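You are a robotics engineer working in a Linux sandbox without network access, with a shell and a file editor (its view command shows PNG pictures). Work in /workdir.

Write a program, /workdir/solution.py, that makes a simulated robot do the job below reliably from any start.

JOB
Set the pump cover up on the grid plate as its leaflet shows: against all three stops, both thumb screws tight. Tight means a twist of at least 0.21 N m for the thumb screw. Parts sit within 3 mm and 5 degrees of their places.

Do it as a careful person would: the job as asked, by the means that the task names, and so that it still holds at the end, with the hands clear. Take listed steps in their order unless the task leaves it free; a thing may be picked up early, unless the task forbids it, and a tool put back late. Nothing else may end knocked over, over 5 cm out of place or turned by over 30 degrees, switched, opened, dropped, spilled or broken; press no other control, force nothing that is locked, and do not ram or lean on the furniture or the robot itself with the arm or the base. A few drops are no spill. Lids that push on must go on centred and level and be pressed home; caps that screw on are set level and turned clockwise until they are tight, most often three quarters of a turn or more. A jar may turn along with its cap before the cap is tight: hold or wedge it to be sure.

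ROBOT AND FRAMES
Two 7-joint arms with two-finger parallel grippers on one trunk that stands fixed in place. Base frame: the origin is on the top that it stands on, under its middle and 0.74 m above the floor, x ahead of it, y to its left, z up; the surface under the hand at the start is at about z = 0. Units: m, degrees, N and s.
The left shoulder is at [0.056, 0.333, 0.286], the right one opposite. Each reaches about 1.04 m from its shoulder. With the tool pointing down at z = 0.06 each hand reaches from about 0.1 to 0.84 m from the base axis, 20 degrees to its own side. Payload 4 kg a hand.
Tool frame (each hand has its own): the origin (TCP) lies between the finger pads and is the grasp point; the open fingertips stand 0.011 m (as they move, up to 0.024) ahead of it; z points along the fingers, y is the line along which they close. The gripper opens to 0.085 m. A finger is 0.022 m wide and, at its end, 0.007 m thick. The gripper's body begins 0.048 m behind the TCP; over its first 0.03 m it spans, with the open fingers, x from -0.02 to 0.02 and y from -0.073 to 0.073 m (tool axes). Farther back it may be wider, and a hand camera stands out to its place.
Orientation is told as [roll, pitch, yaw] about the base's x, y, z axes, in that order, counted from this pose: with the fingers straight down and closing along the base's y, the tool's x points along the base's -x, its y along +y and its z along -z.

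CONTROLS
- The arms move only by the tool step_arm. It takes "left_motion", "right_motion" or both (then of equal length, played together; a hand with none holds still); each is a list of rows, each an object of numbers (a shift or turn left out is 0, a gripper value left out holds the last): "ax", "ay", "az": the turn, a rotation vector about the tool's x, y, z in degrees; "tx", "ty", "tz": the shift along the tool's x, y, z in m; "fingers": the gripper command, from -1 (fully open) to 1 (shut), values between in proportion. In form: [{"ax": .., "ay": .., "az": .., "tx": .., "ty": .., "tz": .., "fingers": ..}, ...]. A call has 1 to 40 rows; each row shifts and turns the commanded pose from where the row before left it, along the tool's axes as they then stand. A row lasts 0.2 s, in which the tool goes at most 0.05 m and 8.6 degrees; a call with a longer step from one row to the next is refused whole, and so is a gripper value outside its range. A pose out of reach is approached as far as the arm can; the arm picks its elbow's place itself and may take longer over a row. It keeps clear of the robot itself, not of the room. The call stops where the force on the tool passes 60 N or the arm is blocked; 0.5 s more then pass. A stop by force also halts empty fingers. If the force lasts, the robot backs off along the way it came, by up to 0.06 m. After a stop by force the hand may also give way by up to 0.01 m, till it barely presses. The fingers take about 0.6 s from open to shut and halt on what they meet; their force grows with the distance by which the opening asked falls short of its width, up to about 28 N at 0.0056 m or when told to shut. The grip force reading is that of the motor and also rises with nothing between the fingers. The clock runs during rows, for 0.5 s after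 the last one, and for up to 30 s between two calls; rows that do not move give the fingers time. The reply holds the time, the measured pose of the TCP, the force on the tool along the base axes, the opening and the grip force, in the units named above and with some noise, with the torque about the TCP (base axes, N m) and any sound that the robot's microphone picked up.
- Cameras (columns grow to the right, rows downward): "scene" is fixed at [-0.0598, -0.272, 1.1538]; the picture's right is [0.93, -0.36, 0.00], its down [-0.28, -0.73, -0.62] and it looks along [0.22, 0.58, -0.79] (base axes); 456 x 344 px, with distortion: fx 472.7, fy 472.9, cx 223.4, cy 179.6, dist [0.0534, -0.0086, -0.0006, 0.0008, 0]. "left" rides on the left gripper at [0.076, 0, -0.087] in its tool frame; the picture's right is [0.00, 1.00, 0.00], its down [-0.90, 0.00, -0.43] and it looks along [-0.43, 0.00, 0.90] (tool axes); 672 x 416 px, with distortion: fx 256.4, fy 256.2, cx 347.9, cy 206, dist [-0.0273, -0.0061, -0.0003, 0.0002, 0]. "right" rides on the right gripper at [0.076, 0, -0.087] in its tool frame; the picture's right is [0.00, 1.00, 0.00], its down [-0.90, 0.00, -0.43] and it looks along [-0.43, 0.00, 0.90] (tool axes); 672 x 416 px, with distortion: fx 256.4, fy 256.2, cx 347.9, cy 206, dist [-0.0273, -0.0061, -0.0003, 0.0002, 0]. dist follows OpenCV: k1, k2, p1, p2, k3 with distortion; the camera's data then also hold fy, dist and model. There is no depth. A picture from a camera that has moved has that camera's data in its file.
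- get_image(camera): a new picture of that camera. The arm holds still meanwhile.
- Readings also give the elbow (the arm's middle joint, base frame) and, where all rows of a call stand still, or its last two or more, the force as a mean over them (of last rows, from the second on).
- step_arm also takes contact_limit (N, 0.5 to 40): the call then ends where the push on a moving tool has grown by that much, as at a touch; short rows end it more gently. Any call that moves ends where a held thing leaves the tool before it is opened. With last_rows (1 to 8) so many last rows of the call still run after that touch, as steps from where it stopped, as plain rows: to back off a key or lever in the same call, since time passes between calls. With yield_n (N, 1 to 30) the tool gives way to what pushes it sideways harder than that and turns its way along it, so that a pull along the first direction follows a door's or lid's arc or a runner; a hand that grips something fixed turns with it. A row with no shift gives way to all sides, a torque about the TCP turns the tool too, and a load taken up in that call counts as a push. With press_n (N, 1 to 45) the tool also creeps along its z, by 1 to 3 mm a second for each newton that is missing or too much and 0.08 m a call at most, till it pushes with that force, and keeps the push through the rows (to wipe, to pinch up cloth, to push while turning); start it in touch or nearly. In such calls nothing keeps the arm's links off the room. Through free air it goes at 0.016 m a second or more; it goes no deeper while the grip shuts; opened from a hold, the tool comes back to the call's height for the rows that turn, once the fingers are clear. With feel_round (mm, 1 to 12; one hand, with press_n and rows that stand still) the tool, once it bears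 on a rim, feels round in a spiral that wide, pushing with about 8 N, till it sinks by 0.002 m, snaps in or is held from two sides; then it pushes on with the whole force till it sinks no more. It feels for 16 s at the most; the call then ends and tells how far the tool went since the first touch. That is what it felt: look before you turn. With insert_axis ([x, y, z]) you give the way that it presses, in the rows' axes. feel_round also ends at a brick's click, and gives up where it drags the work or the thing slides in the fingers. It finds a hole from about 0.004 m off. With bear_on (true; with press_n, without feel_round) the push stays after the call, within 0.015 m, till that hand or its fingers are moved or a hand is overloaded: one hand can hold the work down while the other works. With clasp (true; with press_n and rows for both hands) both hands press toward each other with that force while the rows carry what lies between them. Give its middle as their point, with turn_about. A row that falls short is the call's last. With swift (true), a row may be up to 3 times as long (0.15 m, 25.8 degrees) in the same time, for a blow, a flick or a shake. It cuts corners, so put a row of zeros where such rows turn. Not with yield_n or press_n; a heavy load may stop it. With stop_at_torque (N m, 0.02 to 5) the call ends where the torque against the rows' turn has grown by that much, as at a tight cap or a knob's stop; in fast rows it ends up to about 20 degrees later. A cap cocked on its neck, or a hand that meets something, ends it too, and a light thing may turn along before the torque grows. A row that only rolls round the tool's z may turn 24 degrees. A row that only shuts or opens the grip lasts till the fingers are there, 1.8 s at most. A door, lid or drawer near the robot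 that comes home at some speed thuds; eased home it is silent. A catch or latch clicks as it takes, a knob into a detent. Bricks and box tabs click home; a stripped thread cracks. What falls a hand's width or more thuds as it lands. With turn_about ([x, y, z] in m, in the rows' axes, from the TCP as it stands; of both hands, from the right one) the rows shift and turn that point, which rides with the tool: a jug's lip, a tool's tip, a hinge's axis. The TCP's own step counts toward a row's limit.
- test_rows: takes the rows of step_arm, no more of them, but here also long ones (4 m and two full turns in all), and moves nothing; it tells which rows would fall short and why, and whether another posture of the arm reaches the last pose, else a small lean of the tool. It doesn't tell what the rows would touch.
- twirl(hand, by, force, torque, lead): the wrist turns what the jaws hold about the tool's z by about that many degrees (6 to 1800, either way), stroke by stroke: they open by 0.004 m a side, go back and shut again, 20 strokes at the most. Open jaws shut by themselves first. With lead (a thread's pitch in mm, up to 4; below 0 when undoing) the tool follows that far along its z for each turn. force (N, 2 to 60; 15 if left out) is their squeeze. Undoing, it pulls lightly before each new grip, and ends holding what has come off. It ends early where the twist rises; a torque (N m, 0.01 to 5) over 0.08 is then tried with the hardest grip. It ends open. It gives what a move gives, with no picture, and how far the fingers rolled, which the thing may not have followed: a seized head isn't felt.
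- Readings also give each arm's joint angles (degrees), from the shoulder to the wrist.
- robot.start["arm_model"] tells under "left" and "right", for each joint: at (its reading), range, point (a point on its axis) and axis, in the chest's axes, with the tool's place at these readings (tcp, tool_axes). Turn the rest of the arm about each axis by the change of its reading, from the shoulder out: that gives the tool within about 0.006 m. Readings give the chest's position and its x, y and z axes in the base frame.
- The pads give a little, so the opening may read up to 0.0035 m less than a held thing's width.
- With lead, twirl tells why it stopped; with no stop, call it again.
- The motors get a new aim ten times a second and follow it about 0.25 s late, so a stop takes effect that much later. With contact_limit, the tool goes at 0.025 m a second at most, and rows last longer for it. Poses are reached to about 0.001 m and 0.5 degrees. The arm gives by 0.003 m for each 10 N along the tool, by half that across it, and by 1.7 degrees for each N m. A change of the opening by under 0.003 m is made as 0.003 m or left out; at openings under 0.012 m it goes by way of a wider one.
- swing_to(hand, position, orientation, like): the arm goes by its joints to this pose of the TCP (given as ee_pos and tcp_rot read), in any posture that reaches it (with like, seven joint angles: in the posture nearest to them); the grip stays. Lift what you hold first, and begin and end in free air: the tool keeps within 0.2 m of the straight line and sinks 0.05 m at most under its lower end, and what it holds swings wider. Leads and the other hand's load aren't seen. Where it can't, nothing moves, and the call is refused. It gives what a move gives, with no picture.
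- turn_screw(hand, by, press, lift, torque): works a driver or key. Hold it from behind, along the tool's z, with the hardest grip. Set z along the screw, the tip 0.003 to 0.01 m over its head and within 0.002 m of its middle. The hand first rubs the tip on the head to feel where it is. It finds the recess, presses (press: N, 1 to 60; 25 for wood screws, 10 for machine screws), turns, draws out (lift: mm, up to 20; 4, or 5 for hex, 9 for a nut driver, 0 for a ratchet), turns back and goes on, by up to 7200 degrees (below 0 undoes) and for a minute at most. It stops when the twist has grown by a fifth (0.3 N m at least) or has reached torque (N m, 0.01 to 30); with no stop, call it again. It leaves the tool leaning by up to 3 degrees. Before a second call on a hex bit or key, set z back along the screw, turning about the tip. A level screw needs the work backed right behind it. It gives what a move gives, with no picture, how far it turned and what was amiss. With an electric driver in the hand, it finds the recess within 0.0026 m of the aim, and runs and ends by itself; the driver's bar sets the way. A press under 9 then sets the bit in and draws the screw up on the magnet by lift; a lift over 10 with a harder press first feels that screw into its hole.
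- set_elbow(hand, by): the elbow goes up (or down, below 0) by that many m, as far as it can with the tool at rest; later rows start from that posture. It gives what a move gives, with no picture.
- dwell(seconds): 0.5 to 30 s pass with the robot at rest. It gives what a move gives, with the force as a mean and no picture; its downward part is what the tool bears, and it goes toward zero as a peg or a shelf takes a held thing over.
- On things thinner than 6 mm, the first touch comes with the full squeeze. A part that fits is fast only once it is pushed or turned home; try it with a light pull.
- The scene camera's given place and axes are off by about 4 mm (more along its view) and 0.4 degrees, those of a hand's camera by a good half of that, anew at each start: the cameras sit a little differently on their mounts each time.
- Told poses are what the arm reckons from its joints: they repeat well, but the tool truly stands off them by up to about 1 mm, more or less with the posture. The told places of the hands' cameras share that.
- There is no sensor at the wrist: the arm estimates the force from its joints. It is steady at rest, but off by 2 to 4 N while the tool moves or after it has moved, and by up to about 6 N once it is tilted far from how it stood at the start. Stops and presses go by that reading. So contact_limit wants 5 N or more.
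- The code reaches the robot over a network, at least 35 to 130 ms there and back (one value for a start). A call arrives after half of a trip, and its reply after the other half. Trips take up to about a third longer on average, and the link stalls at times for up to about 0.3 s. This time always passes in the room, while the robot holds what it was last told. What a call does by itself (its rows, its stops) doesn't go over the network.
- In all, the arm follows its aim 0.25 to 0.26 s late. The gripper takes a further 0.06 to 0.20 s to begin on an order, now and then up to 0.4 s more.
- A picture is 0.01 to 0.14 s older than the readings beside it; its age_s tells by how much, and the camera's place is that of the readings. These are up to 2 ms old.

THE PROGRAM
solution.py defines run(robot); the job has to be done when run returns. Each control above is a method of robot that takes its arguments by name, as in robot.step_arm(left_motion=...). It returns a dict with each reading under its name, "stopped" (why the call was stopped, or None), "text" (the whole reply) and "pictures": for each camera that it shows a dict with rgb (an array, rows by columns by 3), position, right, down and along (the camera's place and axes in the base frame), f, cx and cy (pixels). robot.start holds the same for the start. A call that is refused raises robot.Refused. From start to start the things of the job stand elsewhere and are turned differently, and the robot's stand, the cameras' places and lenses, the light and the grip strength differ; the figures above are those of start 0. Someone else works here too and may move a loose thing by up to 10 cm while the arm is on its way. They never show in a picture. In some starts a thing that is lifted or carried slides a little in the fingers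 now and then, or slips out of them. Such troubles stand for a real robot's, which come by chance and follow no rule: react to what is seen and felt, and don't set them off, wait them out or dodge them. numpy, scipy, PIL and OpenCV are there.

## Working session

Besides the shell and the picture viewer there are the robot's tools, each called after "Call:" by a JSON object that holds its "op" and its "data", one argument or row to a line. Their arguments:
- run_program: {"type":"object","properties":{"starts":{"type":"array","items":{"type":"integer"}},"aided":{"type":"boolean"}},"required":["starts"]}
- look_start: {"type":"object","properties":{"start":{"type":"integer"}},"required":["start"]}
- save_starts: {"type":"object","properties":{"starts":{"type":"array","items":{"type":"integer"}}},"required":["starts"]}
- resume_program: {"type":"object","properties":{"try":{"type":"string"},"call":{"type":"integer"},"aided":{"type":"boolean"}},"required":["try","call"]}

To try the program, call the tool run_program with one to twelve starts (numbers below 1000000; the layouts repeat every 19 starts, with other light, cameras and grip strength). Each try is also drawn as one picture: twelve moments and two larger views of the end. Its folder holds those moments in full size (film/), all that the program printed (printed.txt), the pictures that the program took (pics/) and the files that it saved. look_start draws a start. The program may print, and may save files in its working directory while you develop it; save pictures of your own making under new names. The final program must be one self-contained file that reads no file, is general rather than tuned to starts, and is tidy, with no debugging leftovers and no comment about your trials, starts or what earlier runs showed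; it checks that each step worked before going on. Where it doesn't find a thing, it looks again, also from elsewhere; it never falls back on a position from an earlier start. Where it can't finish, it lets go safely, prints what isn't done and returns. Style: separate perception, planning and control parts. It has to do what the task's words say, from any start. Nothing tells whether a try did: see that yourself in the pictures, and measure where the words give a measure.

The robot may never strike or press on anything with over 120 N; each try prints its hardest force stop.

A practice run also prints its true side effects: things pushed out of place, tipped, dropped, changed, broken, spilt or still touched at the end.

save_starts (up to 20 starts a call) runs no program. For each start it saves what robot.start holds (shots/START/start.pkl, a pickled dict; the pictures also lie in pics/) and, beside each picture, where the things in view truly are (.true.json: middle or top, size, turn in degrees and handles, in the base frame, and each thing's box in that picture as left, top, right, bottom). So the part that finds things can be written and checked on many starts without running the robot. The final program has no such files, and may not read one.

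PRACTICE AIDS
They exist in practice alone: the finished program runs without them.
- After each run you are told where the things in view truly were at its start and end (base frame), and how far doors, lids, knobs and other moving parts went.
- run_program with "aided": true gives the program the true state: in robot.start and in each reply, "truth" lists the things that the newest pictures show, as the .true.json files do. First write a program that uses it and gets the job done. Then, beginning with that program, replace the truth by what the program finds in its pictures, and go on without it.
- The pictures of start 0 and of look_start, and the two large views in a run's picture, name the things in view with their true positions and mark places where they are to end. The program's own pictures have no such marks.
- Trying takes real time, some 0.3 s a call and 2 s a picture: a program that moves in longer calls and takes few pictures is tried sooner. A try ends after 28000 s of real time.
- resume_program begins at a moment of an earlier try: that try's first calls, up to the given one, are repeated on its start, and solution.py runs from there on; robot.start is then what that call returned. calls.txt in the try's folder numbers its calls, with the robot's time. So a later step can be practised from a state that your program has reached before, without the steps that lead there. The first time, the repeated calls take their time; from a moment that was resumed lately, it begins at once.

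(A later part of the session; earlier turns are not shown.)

View /workdir/v/a.png

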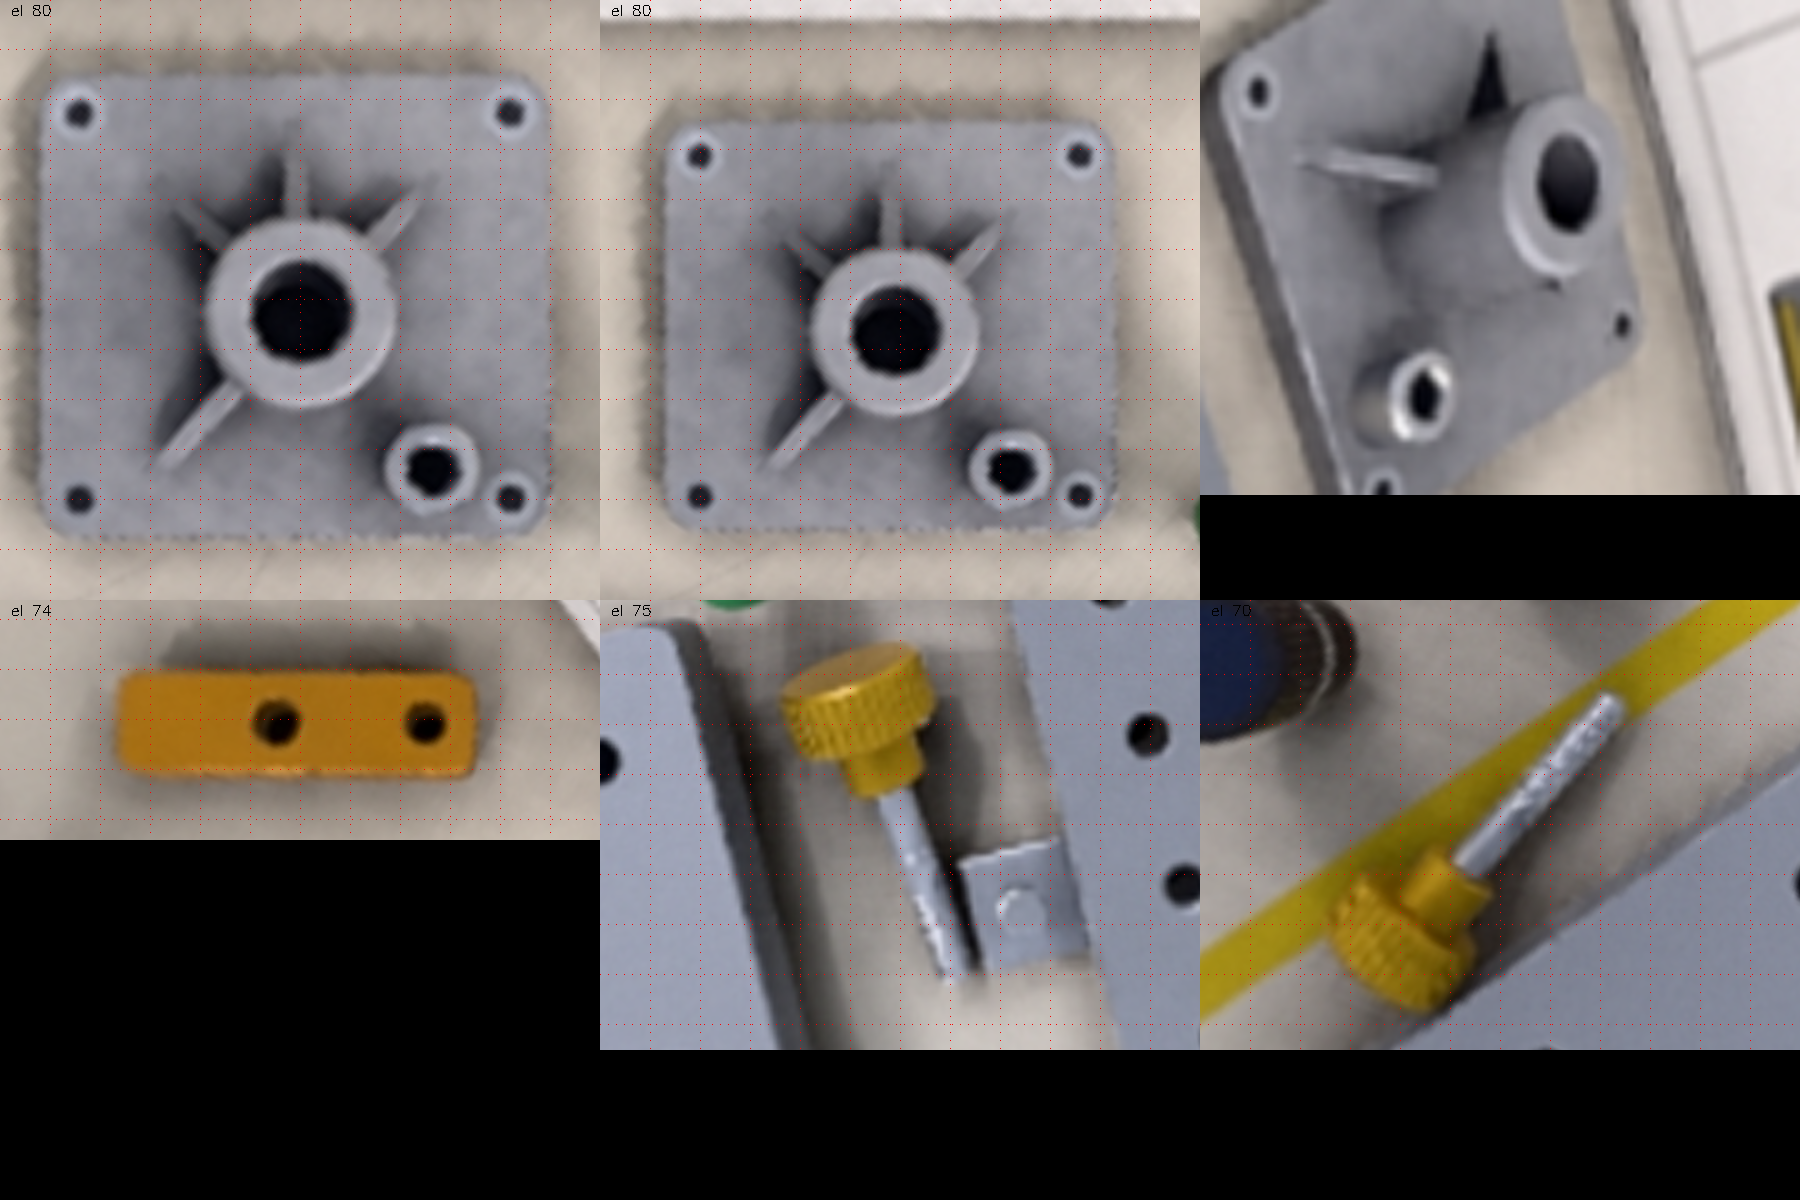

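```bash
cd /workdir && ls -la . src exp runs && wc -l src/*.py && cat build.sh
```

```text
.:
total 112
drwxr-xr-x 10 agent agent  4096 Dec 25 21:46 .
drwxr-xr-x 22 root  root   4096 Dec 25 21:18 ..
drwxr-xr-x  2 agent agent  4096 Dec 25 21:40 __pycache__
-rwxr-xr-x  1 agent agent    56 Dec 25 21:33 build.sh
-rw-r--r--  1 agent agent  1921 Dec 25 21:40 dev.py
drwxr-xr-x  2 agent agent  4096 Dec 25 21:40 exp
-rw-r--r--  1 agent agent  2249 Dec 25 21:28 kin0.py
-rw-r--r--  1 agent agent  1854 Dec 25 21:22 lib0.py
-rw-r--r--  1 agent agent  1257 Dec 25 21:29 ortho0.py
drwxr-xr-x  2 agent agent  4096 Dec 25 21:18 pics
drwxr-xr-x  8 agent agent  4096 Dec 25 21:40 runs
drwxr-xr-x 21 agent agent  4096 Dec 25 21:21 shots
-rw-r--r--  1 agent agent 34709 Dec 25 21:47 solution.py
drwxr-xr-x  2 agent agent  4096 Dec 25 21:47 src
drwxr-xr-x  3 agent agent  4096 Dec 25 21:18 start0
-rw-r--r--  1 agent agent  1342 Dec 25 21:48 t.py
-rw-r--r--  1 agent agent  1386 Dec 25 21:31 tri0.py
-rw-r--r--  1 agent agent  1367 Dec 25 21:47 tv.py
drwxr-xr-x  2 agent agent  4096 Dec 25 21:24 v

exp:
total 16
drwxr-xr-x  2 agent agent 4096 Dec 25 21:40 .
drwxr-xr-x 10 agent agent 4096 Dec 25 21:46 ..
-rw-r--r--  1 agent agent 2058 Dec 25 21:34 e1.py
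-rw-r--r--  1 agent agent 3217 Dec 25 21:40 e2.py

runs:
total 32
drwxr-xr-x  8 agent agent 4096 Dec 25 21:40 .
drwxr-xr-x 10 agent agent 4096 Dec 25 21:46 ..
drwxr-xr-x  3 agent agent 4096 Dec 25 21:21 002_start1
drwxr-xr-x  4 agent agent 4096 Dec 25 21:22 003_start1
drwxr-xr-x  4 agent agent 4096 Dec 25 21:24 004_start1
drwxr-xr-x  4 agent agent 4096 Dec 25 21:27 005_start1
drwxr-xr-x  4 agent agent 4096 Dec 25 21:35 006_start1
drwxr-xr-x  4 agent agent 4096 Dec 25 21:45 007_start1

src:
total 60
drwxr-xr-x  2 agent agent 4096 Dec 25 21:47 .
drwxr-xr-x 10 agent agent 4096 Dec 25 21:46 ..
-rw-r--r--  1 agent agent 2907 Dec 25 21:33 00_head.py
-rw-r--r--  1 agent agent  656 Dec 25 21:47 10_kit.py
-rw-r--r--  1 agent agent 9673 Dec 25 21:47 20_view.py
-rw-r--r--  1 agent agent 8646 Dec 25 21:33 30_arm.py
-rw-r--r--  1 agent agent 5526 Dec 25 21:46 32_room.py
-rw-r--r--  1 agent agent 4767 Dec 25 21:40 34_views.py
-rw-r--r--  1 agent agent 2534 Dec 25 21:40 40_arm.py
  101 src/00_head.py
   20 src/10_kit.py
  205 src/20_view.py
  176 src/30_arm.py
  108 src/32_room.py
   96 src/34_views.py
   66 src/40_arm.py
  772 total
#!/bin/bash
cd /workdir
cat src/*.py "$@" > solution.py
```

```bash
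cd /workdir && cat src/00_head.py src/10_kit.py src/20_view.py
```

```text
"""Sets the pump cover up on the grid plate, as its leaflet shows."""
import itertools
from dataclasses import dataclass, field, replace

import cv2
import numpy as np
from scipy import ndimage
from scipy.optimize import least_squares
from scipy.spatial.transform import Rotation

# ======================================================================================
# Geometry
# ======================================================================================

UP = np.array([0.0, 0.0, 1.0])
TOOL_DOWN = np.diag([-1.0, 1.0, -1.0])


def unit(v):
    v = np.asarray(v, float)
    return v / np.maximum(np.linalg.norm(v, axis=-1, keepdims=True), 1e-12)


def rotation(vector):
    return Rotation.from_rotvec(vector).as_matrix()


def rotation_vector(matrix):
    return Rotation.from_matrix(matrix).as_rotvec()


def turn_about(axis, angle):
    """Rotations about the coordinate axis with that index, for an array of angles."""
    angle = np.asarray(angle, float)
    i, j = (axis + 1) % 3, (axis + 2) % 3
    matrix = np.zeros(angle.shape + (3, 3))
    matrix[..., axis, axis] = 1.0
    matrix[..., i, i] = matrix[..., j, j] = np.cos(angle)
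    matrix[..., j, i] = np.sin(angle)
    matrix[..., i, j] = -np.sin(angle)
    return matrix


def wrap(angle, period=2 * np.pi):
    return (angle + period / 2) % period - period / 2


def angle_between(a, b):
    return float(np.arccos(np.clip(unit(a) @ unit(b), -1.0, 1.0)))


def frame_along(axis, yaw=0.0):
    """A frame whose z is the axis, turned about it by the yaw."""
    swing = np.cross(UP, axis)
    if np.linalg.norm(swing) < 1e-9:
        swing = np.array([1.0, 0.0, 0.0])
    return rotation(unit(swing) * angle_between(UP, axis)) @ turn_about(2, yaw)


@dataclass(frozen=True, eq=False)
class Pose:
    """A place and an orientation; `a * b` chains poses and `a(points)` carries points."""
    p: np.ndarray
    R: np.ndarray

    def __mul__(self, other):
        return Pose(self.p + self.R @ other.p, self.R @ other.R)

    def __call__(self, points):
        return np.asarray(points, float) @ self.R.T + self.p

    def inverse(self):
        return Pose(-self.R.T @ self.p, self.R.T)

    def shifted(self, by):
        return Pose(self.p + by, self.R)

    def nudged(self, twist):
        """Shifted by the first three numbers, and turned about its place by the last three."""
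        return Pose(self.p + twist[:3], rotation(twist[3:6]) @ self.R)

    @property
    def axis(self):
        return self.R[:, 2]

    @property
    def yaw(self):
        return float(np.arctan2(self.R[1, 0], self.R[0, 0]))


def level_pose(x, y, z, yaw=0.0):
    return Pose(np.array([x, y, z], float), turn_about(2, yaw))


ORIGIN = level_pose(0, 0, 0)


def tool_turn(yaw, lean=0.0):
    """The tool pointing down; a lean above zero tips it about its y with the camera up."""
    return turn_about(2, yaw) @ TOOL_DOWN @ turn_about(1, lean)


# ======================================================================================
# The kit and its leaflet. Lengths are in metres. The plate's frame lies at its middle hole,
# on its top, with x to the right and y away from the yellow stripe.
# ======================================================================================

PITCH = 0.030
PLATE_TOP = 0.016
PLATE_HALF = (0.11, 0.08)
GRID = [(u, v) for u in range(-3, 4) for v in range(-2, 3)]
INSERTS = [(-2, 0), (2, 0)]
HOLE_RADIUS = 0.004


def hole_point(hole):
    return np.array([hole[0] * PITCH, hole[1] * PITCH, 0.0])


GRID_POINTS = np.array([hole_point(hole) for hole in GRID])


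# ======================================================================================
# Perception: pictures
# ======================================================================================

class Lens:
    """Maps points in a camera's own frame to pixels and back."""

    def __init__(self, picture):
        self.focal = np.array([picture["f"], picture.get("fy", picture["f"])])
        self.centre = np.array([picture["cx"], picture["cy"]])
        self.dist = np.array(picture.get("dist", np.zeros(5)), float)
        self.shape = picture["rgb"].shape[:2]

    def pixels(self, local):
        x, y = np.moveaxis(local[..., :2] / np.maximum(local[..., 2:], 1e-4), -1, 0)
        k1, k2, p1, p2, k3 = self.dist
        r2 = np.minimum(x * x + y * y, 3.0)
        gain = 1 + r2 * (k1 + r2 * (k2 + r2 * k3))
        bent = np.stack([x * gain + 2 * p1 * x * y + p2 * (r2 + 2 * x * x),
                         y * gain + 2 * p2 * x * y + p1 * (r2 + 2 * y * y)], -1)
        return np.clip(bent * self.focal + self.centre, -5000, 5000)

    def rays(self, pixels):
        pixels = np.asarray(pixels, float)
        local = np.concatenate([(pixels - self.centre) / self.focal, np.ones_like(pixels[..., :1])], -1)
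        for _ in range(5):
            local[..., :2] += (pixels - self.pixels(local)) / self.focal
        return unit(local)

    def cover(self, solids):
        """The pixels that convex solids, given as points in the camera's frame, cover."""
        mask = np.zeros(self.shape, np.uint8)
        for points in solids:
            points = points[points[:, 2] > 0.01]
            if len(points) > 2:
                cv2.fillConvexPoly(mask, cv2.convexHull(np.round(self.pixels(points)).astype(np.int32)), 1)
        return mask


def sample(image, pixels):
    """The image between its pixels; zero outside it."""
    flat = np.asarray(pixels, np.float32).reshape(-1, 2)
    count = len(flat)
    padded = np.zeros((-(-max(count, 1) // 512) * 512, 2), np.float32)
    padded[:count] = flat
    values = cv2.remap(image, padded.reshape(-1, 512, 2), None, cv2.INTER_LINEAR)
    return values.reshape(len(padded), -1)[:count].reshape(np.shape(pixels)[:-1] + image.shape[2:])


class Camera:
    """A camera's lens and, for a hand's camera, how it sits on the tool."""

    def __init__(self, picture):
        self.lens = Lens(picture)
        self.mount = CAMERA_IN_TOOL
        self.masks = {}

    def beside_hand(self, opening):
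        """The pixels that the gripper leaves free at this opening."""
        key = round(opening / 0.002)
        if key not in self.masks:
            into = CAMERA_IN_TOOL.inverse()
            hand = self.lens.cover(into(box_skin(*box, 0.01)) for box in hand_boxes(key * 0.002)[:7])
            self.masks[key] = 1 - cv2.dilate(hand, np.ones((15, 15), np.uint8))
        return self.masks[key]


class View:
    """One picture with the place it was taken from."""

    def __init__(self, camera, picture, tool=None, opening=None):
        self.camera, self.lens, self.tool = camera, camera.lens, tool
        axes = np.column_stack([picture["right"], picture["down"], picture["along"]])
        self.told = Pose(np.array(picture["position"], float), Rotation.from_matrix(axes).as_matrix())
        self.rgb = np.asarray(picture["rgb"], np.uint8)
        self.free = np.ones(self.lens.shape, np.uint8) if tool is None else camera.beside_hand(opening)

    @property
    def pose(self):
        return self.told if self.tool is None else self.tool * self.camera.mount

    def pixels(self, points):
        return self.lens.pixels(self.pose.inverse()(points))

    def rays(self, pixels):
        return self.lens.rays(pixels) @ self.pose.R.T

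    def sees(self, points):
        return sample(self.free, self.pixels(points)) > 0

    def scale(self, point):
        """Pixels for each metre, at this point."""
        return self.lens.focal[0] / max(self.pose.inverse()(point)[2], 0.02)


def flat_grid(xs, ys, z):
    return np.stack([*np.meshgrid(xs, ys, indexing="ij"), np.full((len(xs), len(ys)), z)], -1)


# ======================================================================================
# Perception: the grid plate
# ======================================================================================

def find_plate(views, cell=0.002):
    """The plate's rough pose from its pattern of holes and its stripe, or None."""
    xs, ys = np.arange(0.0, 0.85, cell), np.arange(-0.8, 0.8, cell)
    ground = flat_grid(xs, ys, PLATE_TOP)
    holes, yellow, weight = np.zeros((3,) + ground.shape[:2], np.float32)
    for view in views:
        light = np.log(sample(view.rgb, view.pixels(ground)).astype(np.float32) + 12)
        near = np.linalg.norm(ground - view.pose.p, axis=-1) * 256 / view.lens.focal[0]
        trust = view.sees(ground) * np.clip(0.4 / near, 0, 1) ** 3
        green = light[..., 1]
        warmth = green - light[..., 2]
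        holes += trust * np.clip(cv2.GaussianBlur(green, (0, 0), 4) - cv2.GaussianBlur(green, (0, 0), 1.2), -.15, .3)
        yellow += trust * np.clip(cv2.GaussianBlur(warmth, (0, 0), 1) - cv2.GaussianBlur(warmth, (0, 0), 6), -.1, .3)
        weight += trust
    holes, yellow = holes / (weight + 0.2), yellow / (weight + 0.2)
    between = np.array([hole_point((u + .5, v + .5)) for u in range(-3, 3) for v in range(-2, 2)])
    stripe = np.array([(u, -0.0735, 0) for u in np.linspace(-.09, .09, 13)])
    reach = int(0.125 / cell)

    def response(image, points, yaw):
        kernel = np.zeros((2 * reach + 1,) * 2, np.float32)
        cells = np.round(points @ turn_about(2, yaw).T / cell).astype(int) + reach
        kernel[cells[:, 0], cells[:, 1]] = 1 / len(points)
        return cv2.filter2D(image, -1, kernel, borderType=cv2.BORDER_CONSTANT)

    best, plate = 0.1, None
    for yaw in np.radians(np.arange(-180, 1, 2.5)):
        score = (response(holes, GRID_POINTS, yaw) - response(np.maximum(holes, 0), between, yaw)
                 + 0.4 * response(yellow, stripe, yaw))
        i, j = np.unravel_index(score.argmax(), score.shape)
        if score[i, j] > best:
            best, plate = score[i, j], level_pose(xs[i], ys[j], PLATE_TOP, yaw)
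    return plate


def measure_hole(view, centre, R, radius=HOLE_RADIUS, search=0.005, surround=0.0025):
    """The middle of the dark round hole near this point of a face with the frame R, or None."""
    cell = 0.0004
    ticks = np.arange(-(radius + search + surround), radius + search + surround, cell)
    patch = flat_grid(ticks, ticks, 0.0)
    pixels = view.pixels(centre + patch @ R.T)
    light = sample(view.rgb, pixels)[..., :2].mean(-1, dtype=np.float32)
    soft = cv2.GaussianBlur(light, (0, 0), 0.6 * radius / cell)
    soft[np.linalg.norm(patch, axis=-1) > search] = np.inf
    middle = patch[np.unravel_index(soft.argmin(), soft.shape)]
    for _ in range(3):
        apart = np.linalg.norm(patch - middle, axis=-1)
        ring = light[(apart > radius + 0.6 * surround) & (apart < radius + 1.4 * surround)]
        level, core = np.median(ring), np.median(light[apart < radius / 2])
        if core > 0.65 * level or level < 25:
            return None
        dark = np.clip((0.65 * level + 0.35 * core - light) / (level - core) * 4 + 0.5, 0, 1)
        dark *= apart < radius + 0.7 * surround
        middle = (patch * dark[..., None]).sum((0, 1)) / dark.sum()
    size = np.sqrt(dark.sum() / np.pi) * cell
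    plain = np.abs(ring - level).max() < 0.45 * (level - core)
    inside = sample(view.free, pixels[apart < radius + 1.4 * surround]).all()
    if plain and inside and 0.8 * radius < size < 1.25 * radius:
        return centre + R @ middle
    return None


def measure_grid(view, plate, search=0.005):
    """The plate's holes that show plainly in a view: their points on the plate, and their pixels."""
    points, pixels = [], []
    for hole, point in zip(GRID, GRID_POINTS):
        centre = plate(point)
        line = view.pose.p - centre
        if hole not in INSERTS and view.sees(centre) and view.scale(centre) > 550 and unit(line)[2] > 0.6:
            found = measure_hole(view, centre, plate.R, search=search)
            if found is not None:
                points.append(point)
                pixels.append(view.pixels(found))
    return np.array(points).reshape(-1, 3), np.array(pixels).reshape(-1, 2)


def calibrate(sightings, plate):
    """A hand camera's mount and the plate's pose, from (view, points, pixels) of its holes."""
    count = len(sightings)
    owner = np.concatenate([np.full(len(points), i) for i, (_, points, _) in enumerate(sightings)])
    points, pixels = (np.concatenate([sighting[k] for sighting in sightings]) for k in (1, 2))
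    tool_p = np.array([view.tool.p for view, _, _ in sightings])
    tool_R = np.array([view.tool.R for view, _, _ in sightings])
    lens = sightings[0][0].lens
    plate = level_pose(*plate.p[:2], PLATE_TOP, plate.yaw)
    spread = np.concatenate([[.003] * 3, [.005] * 3, [.02, .02, .0006, .05],
                             np.tile([.0003] * 3 + [.001] * 3, count)])

    def unpack(x):
        x = x * spread
        return (CAMERA_IN_TOOL.nudged(x[:6]), plate.nudged(np.r_[x[6:9], 0, 0, x[9]]), x[10:].reshape(-1, 6))

    def residuals(x):
        mount, placed, play = unpack(x)
        offsets = placed(points) - (tool_p + play[:, :3])[owner]
        in_tool = np.einsum("ni,nij->nj", offsets, (rotation(play[:, 3:]) @ tool_R)[owner])
        errors = (lens.pixels(mount.inverse()(in_tool)) - pixels).ravel() / 0.25
        return np.concatenate([errors / (1 + (errors / 3) ** 2) ** 0.25, x])

    return unpack(least_squares(residuals, np.zeros(len(spread)), max_nfev=30).x)[:2]
```

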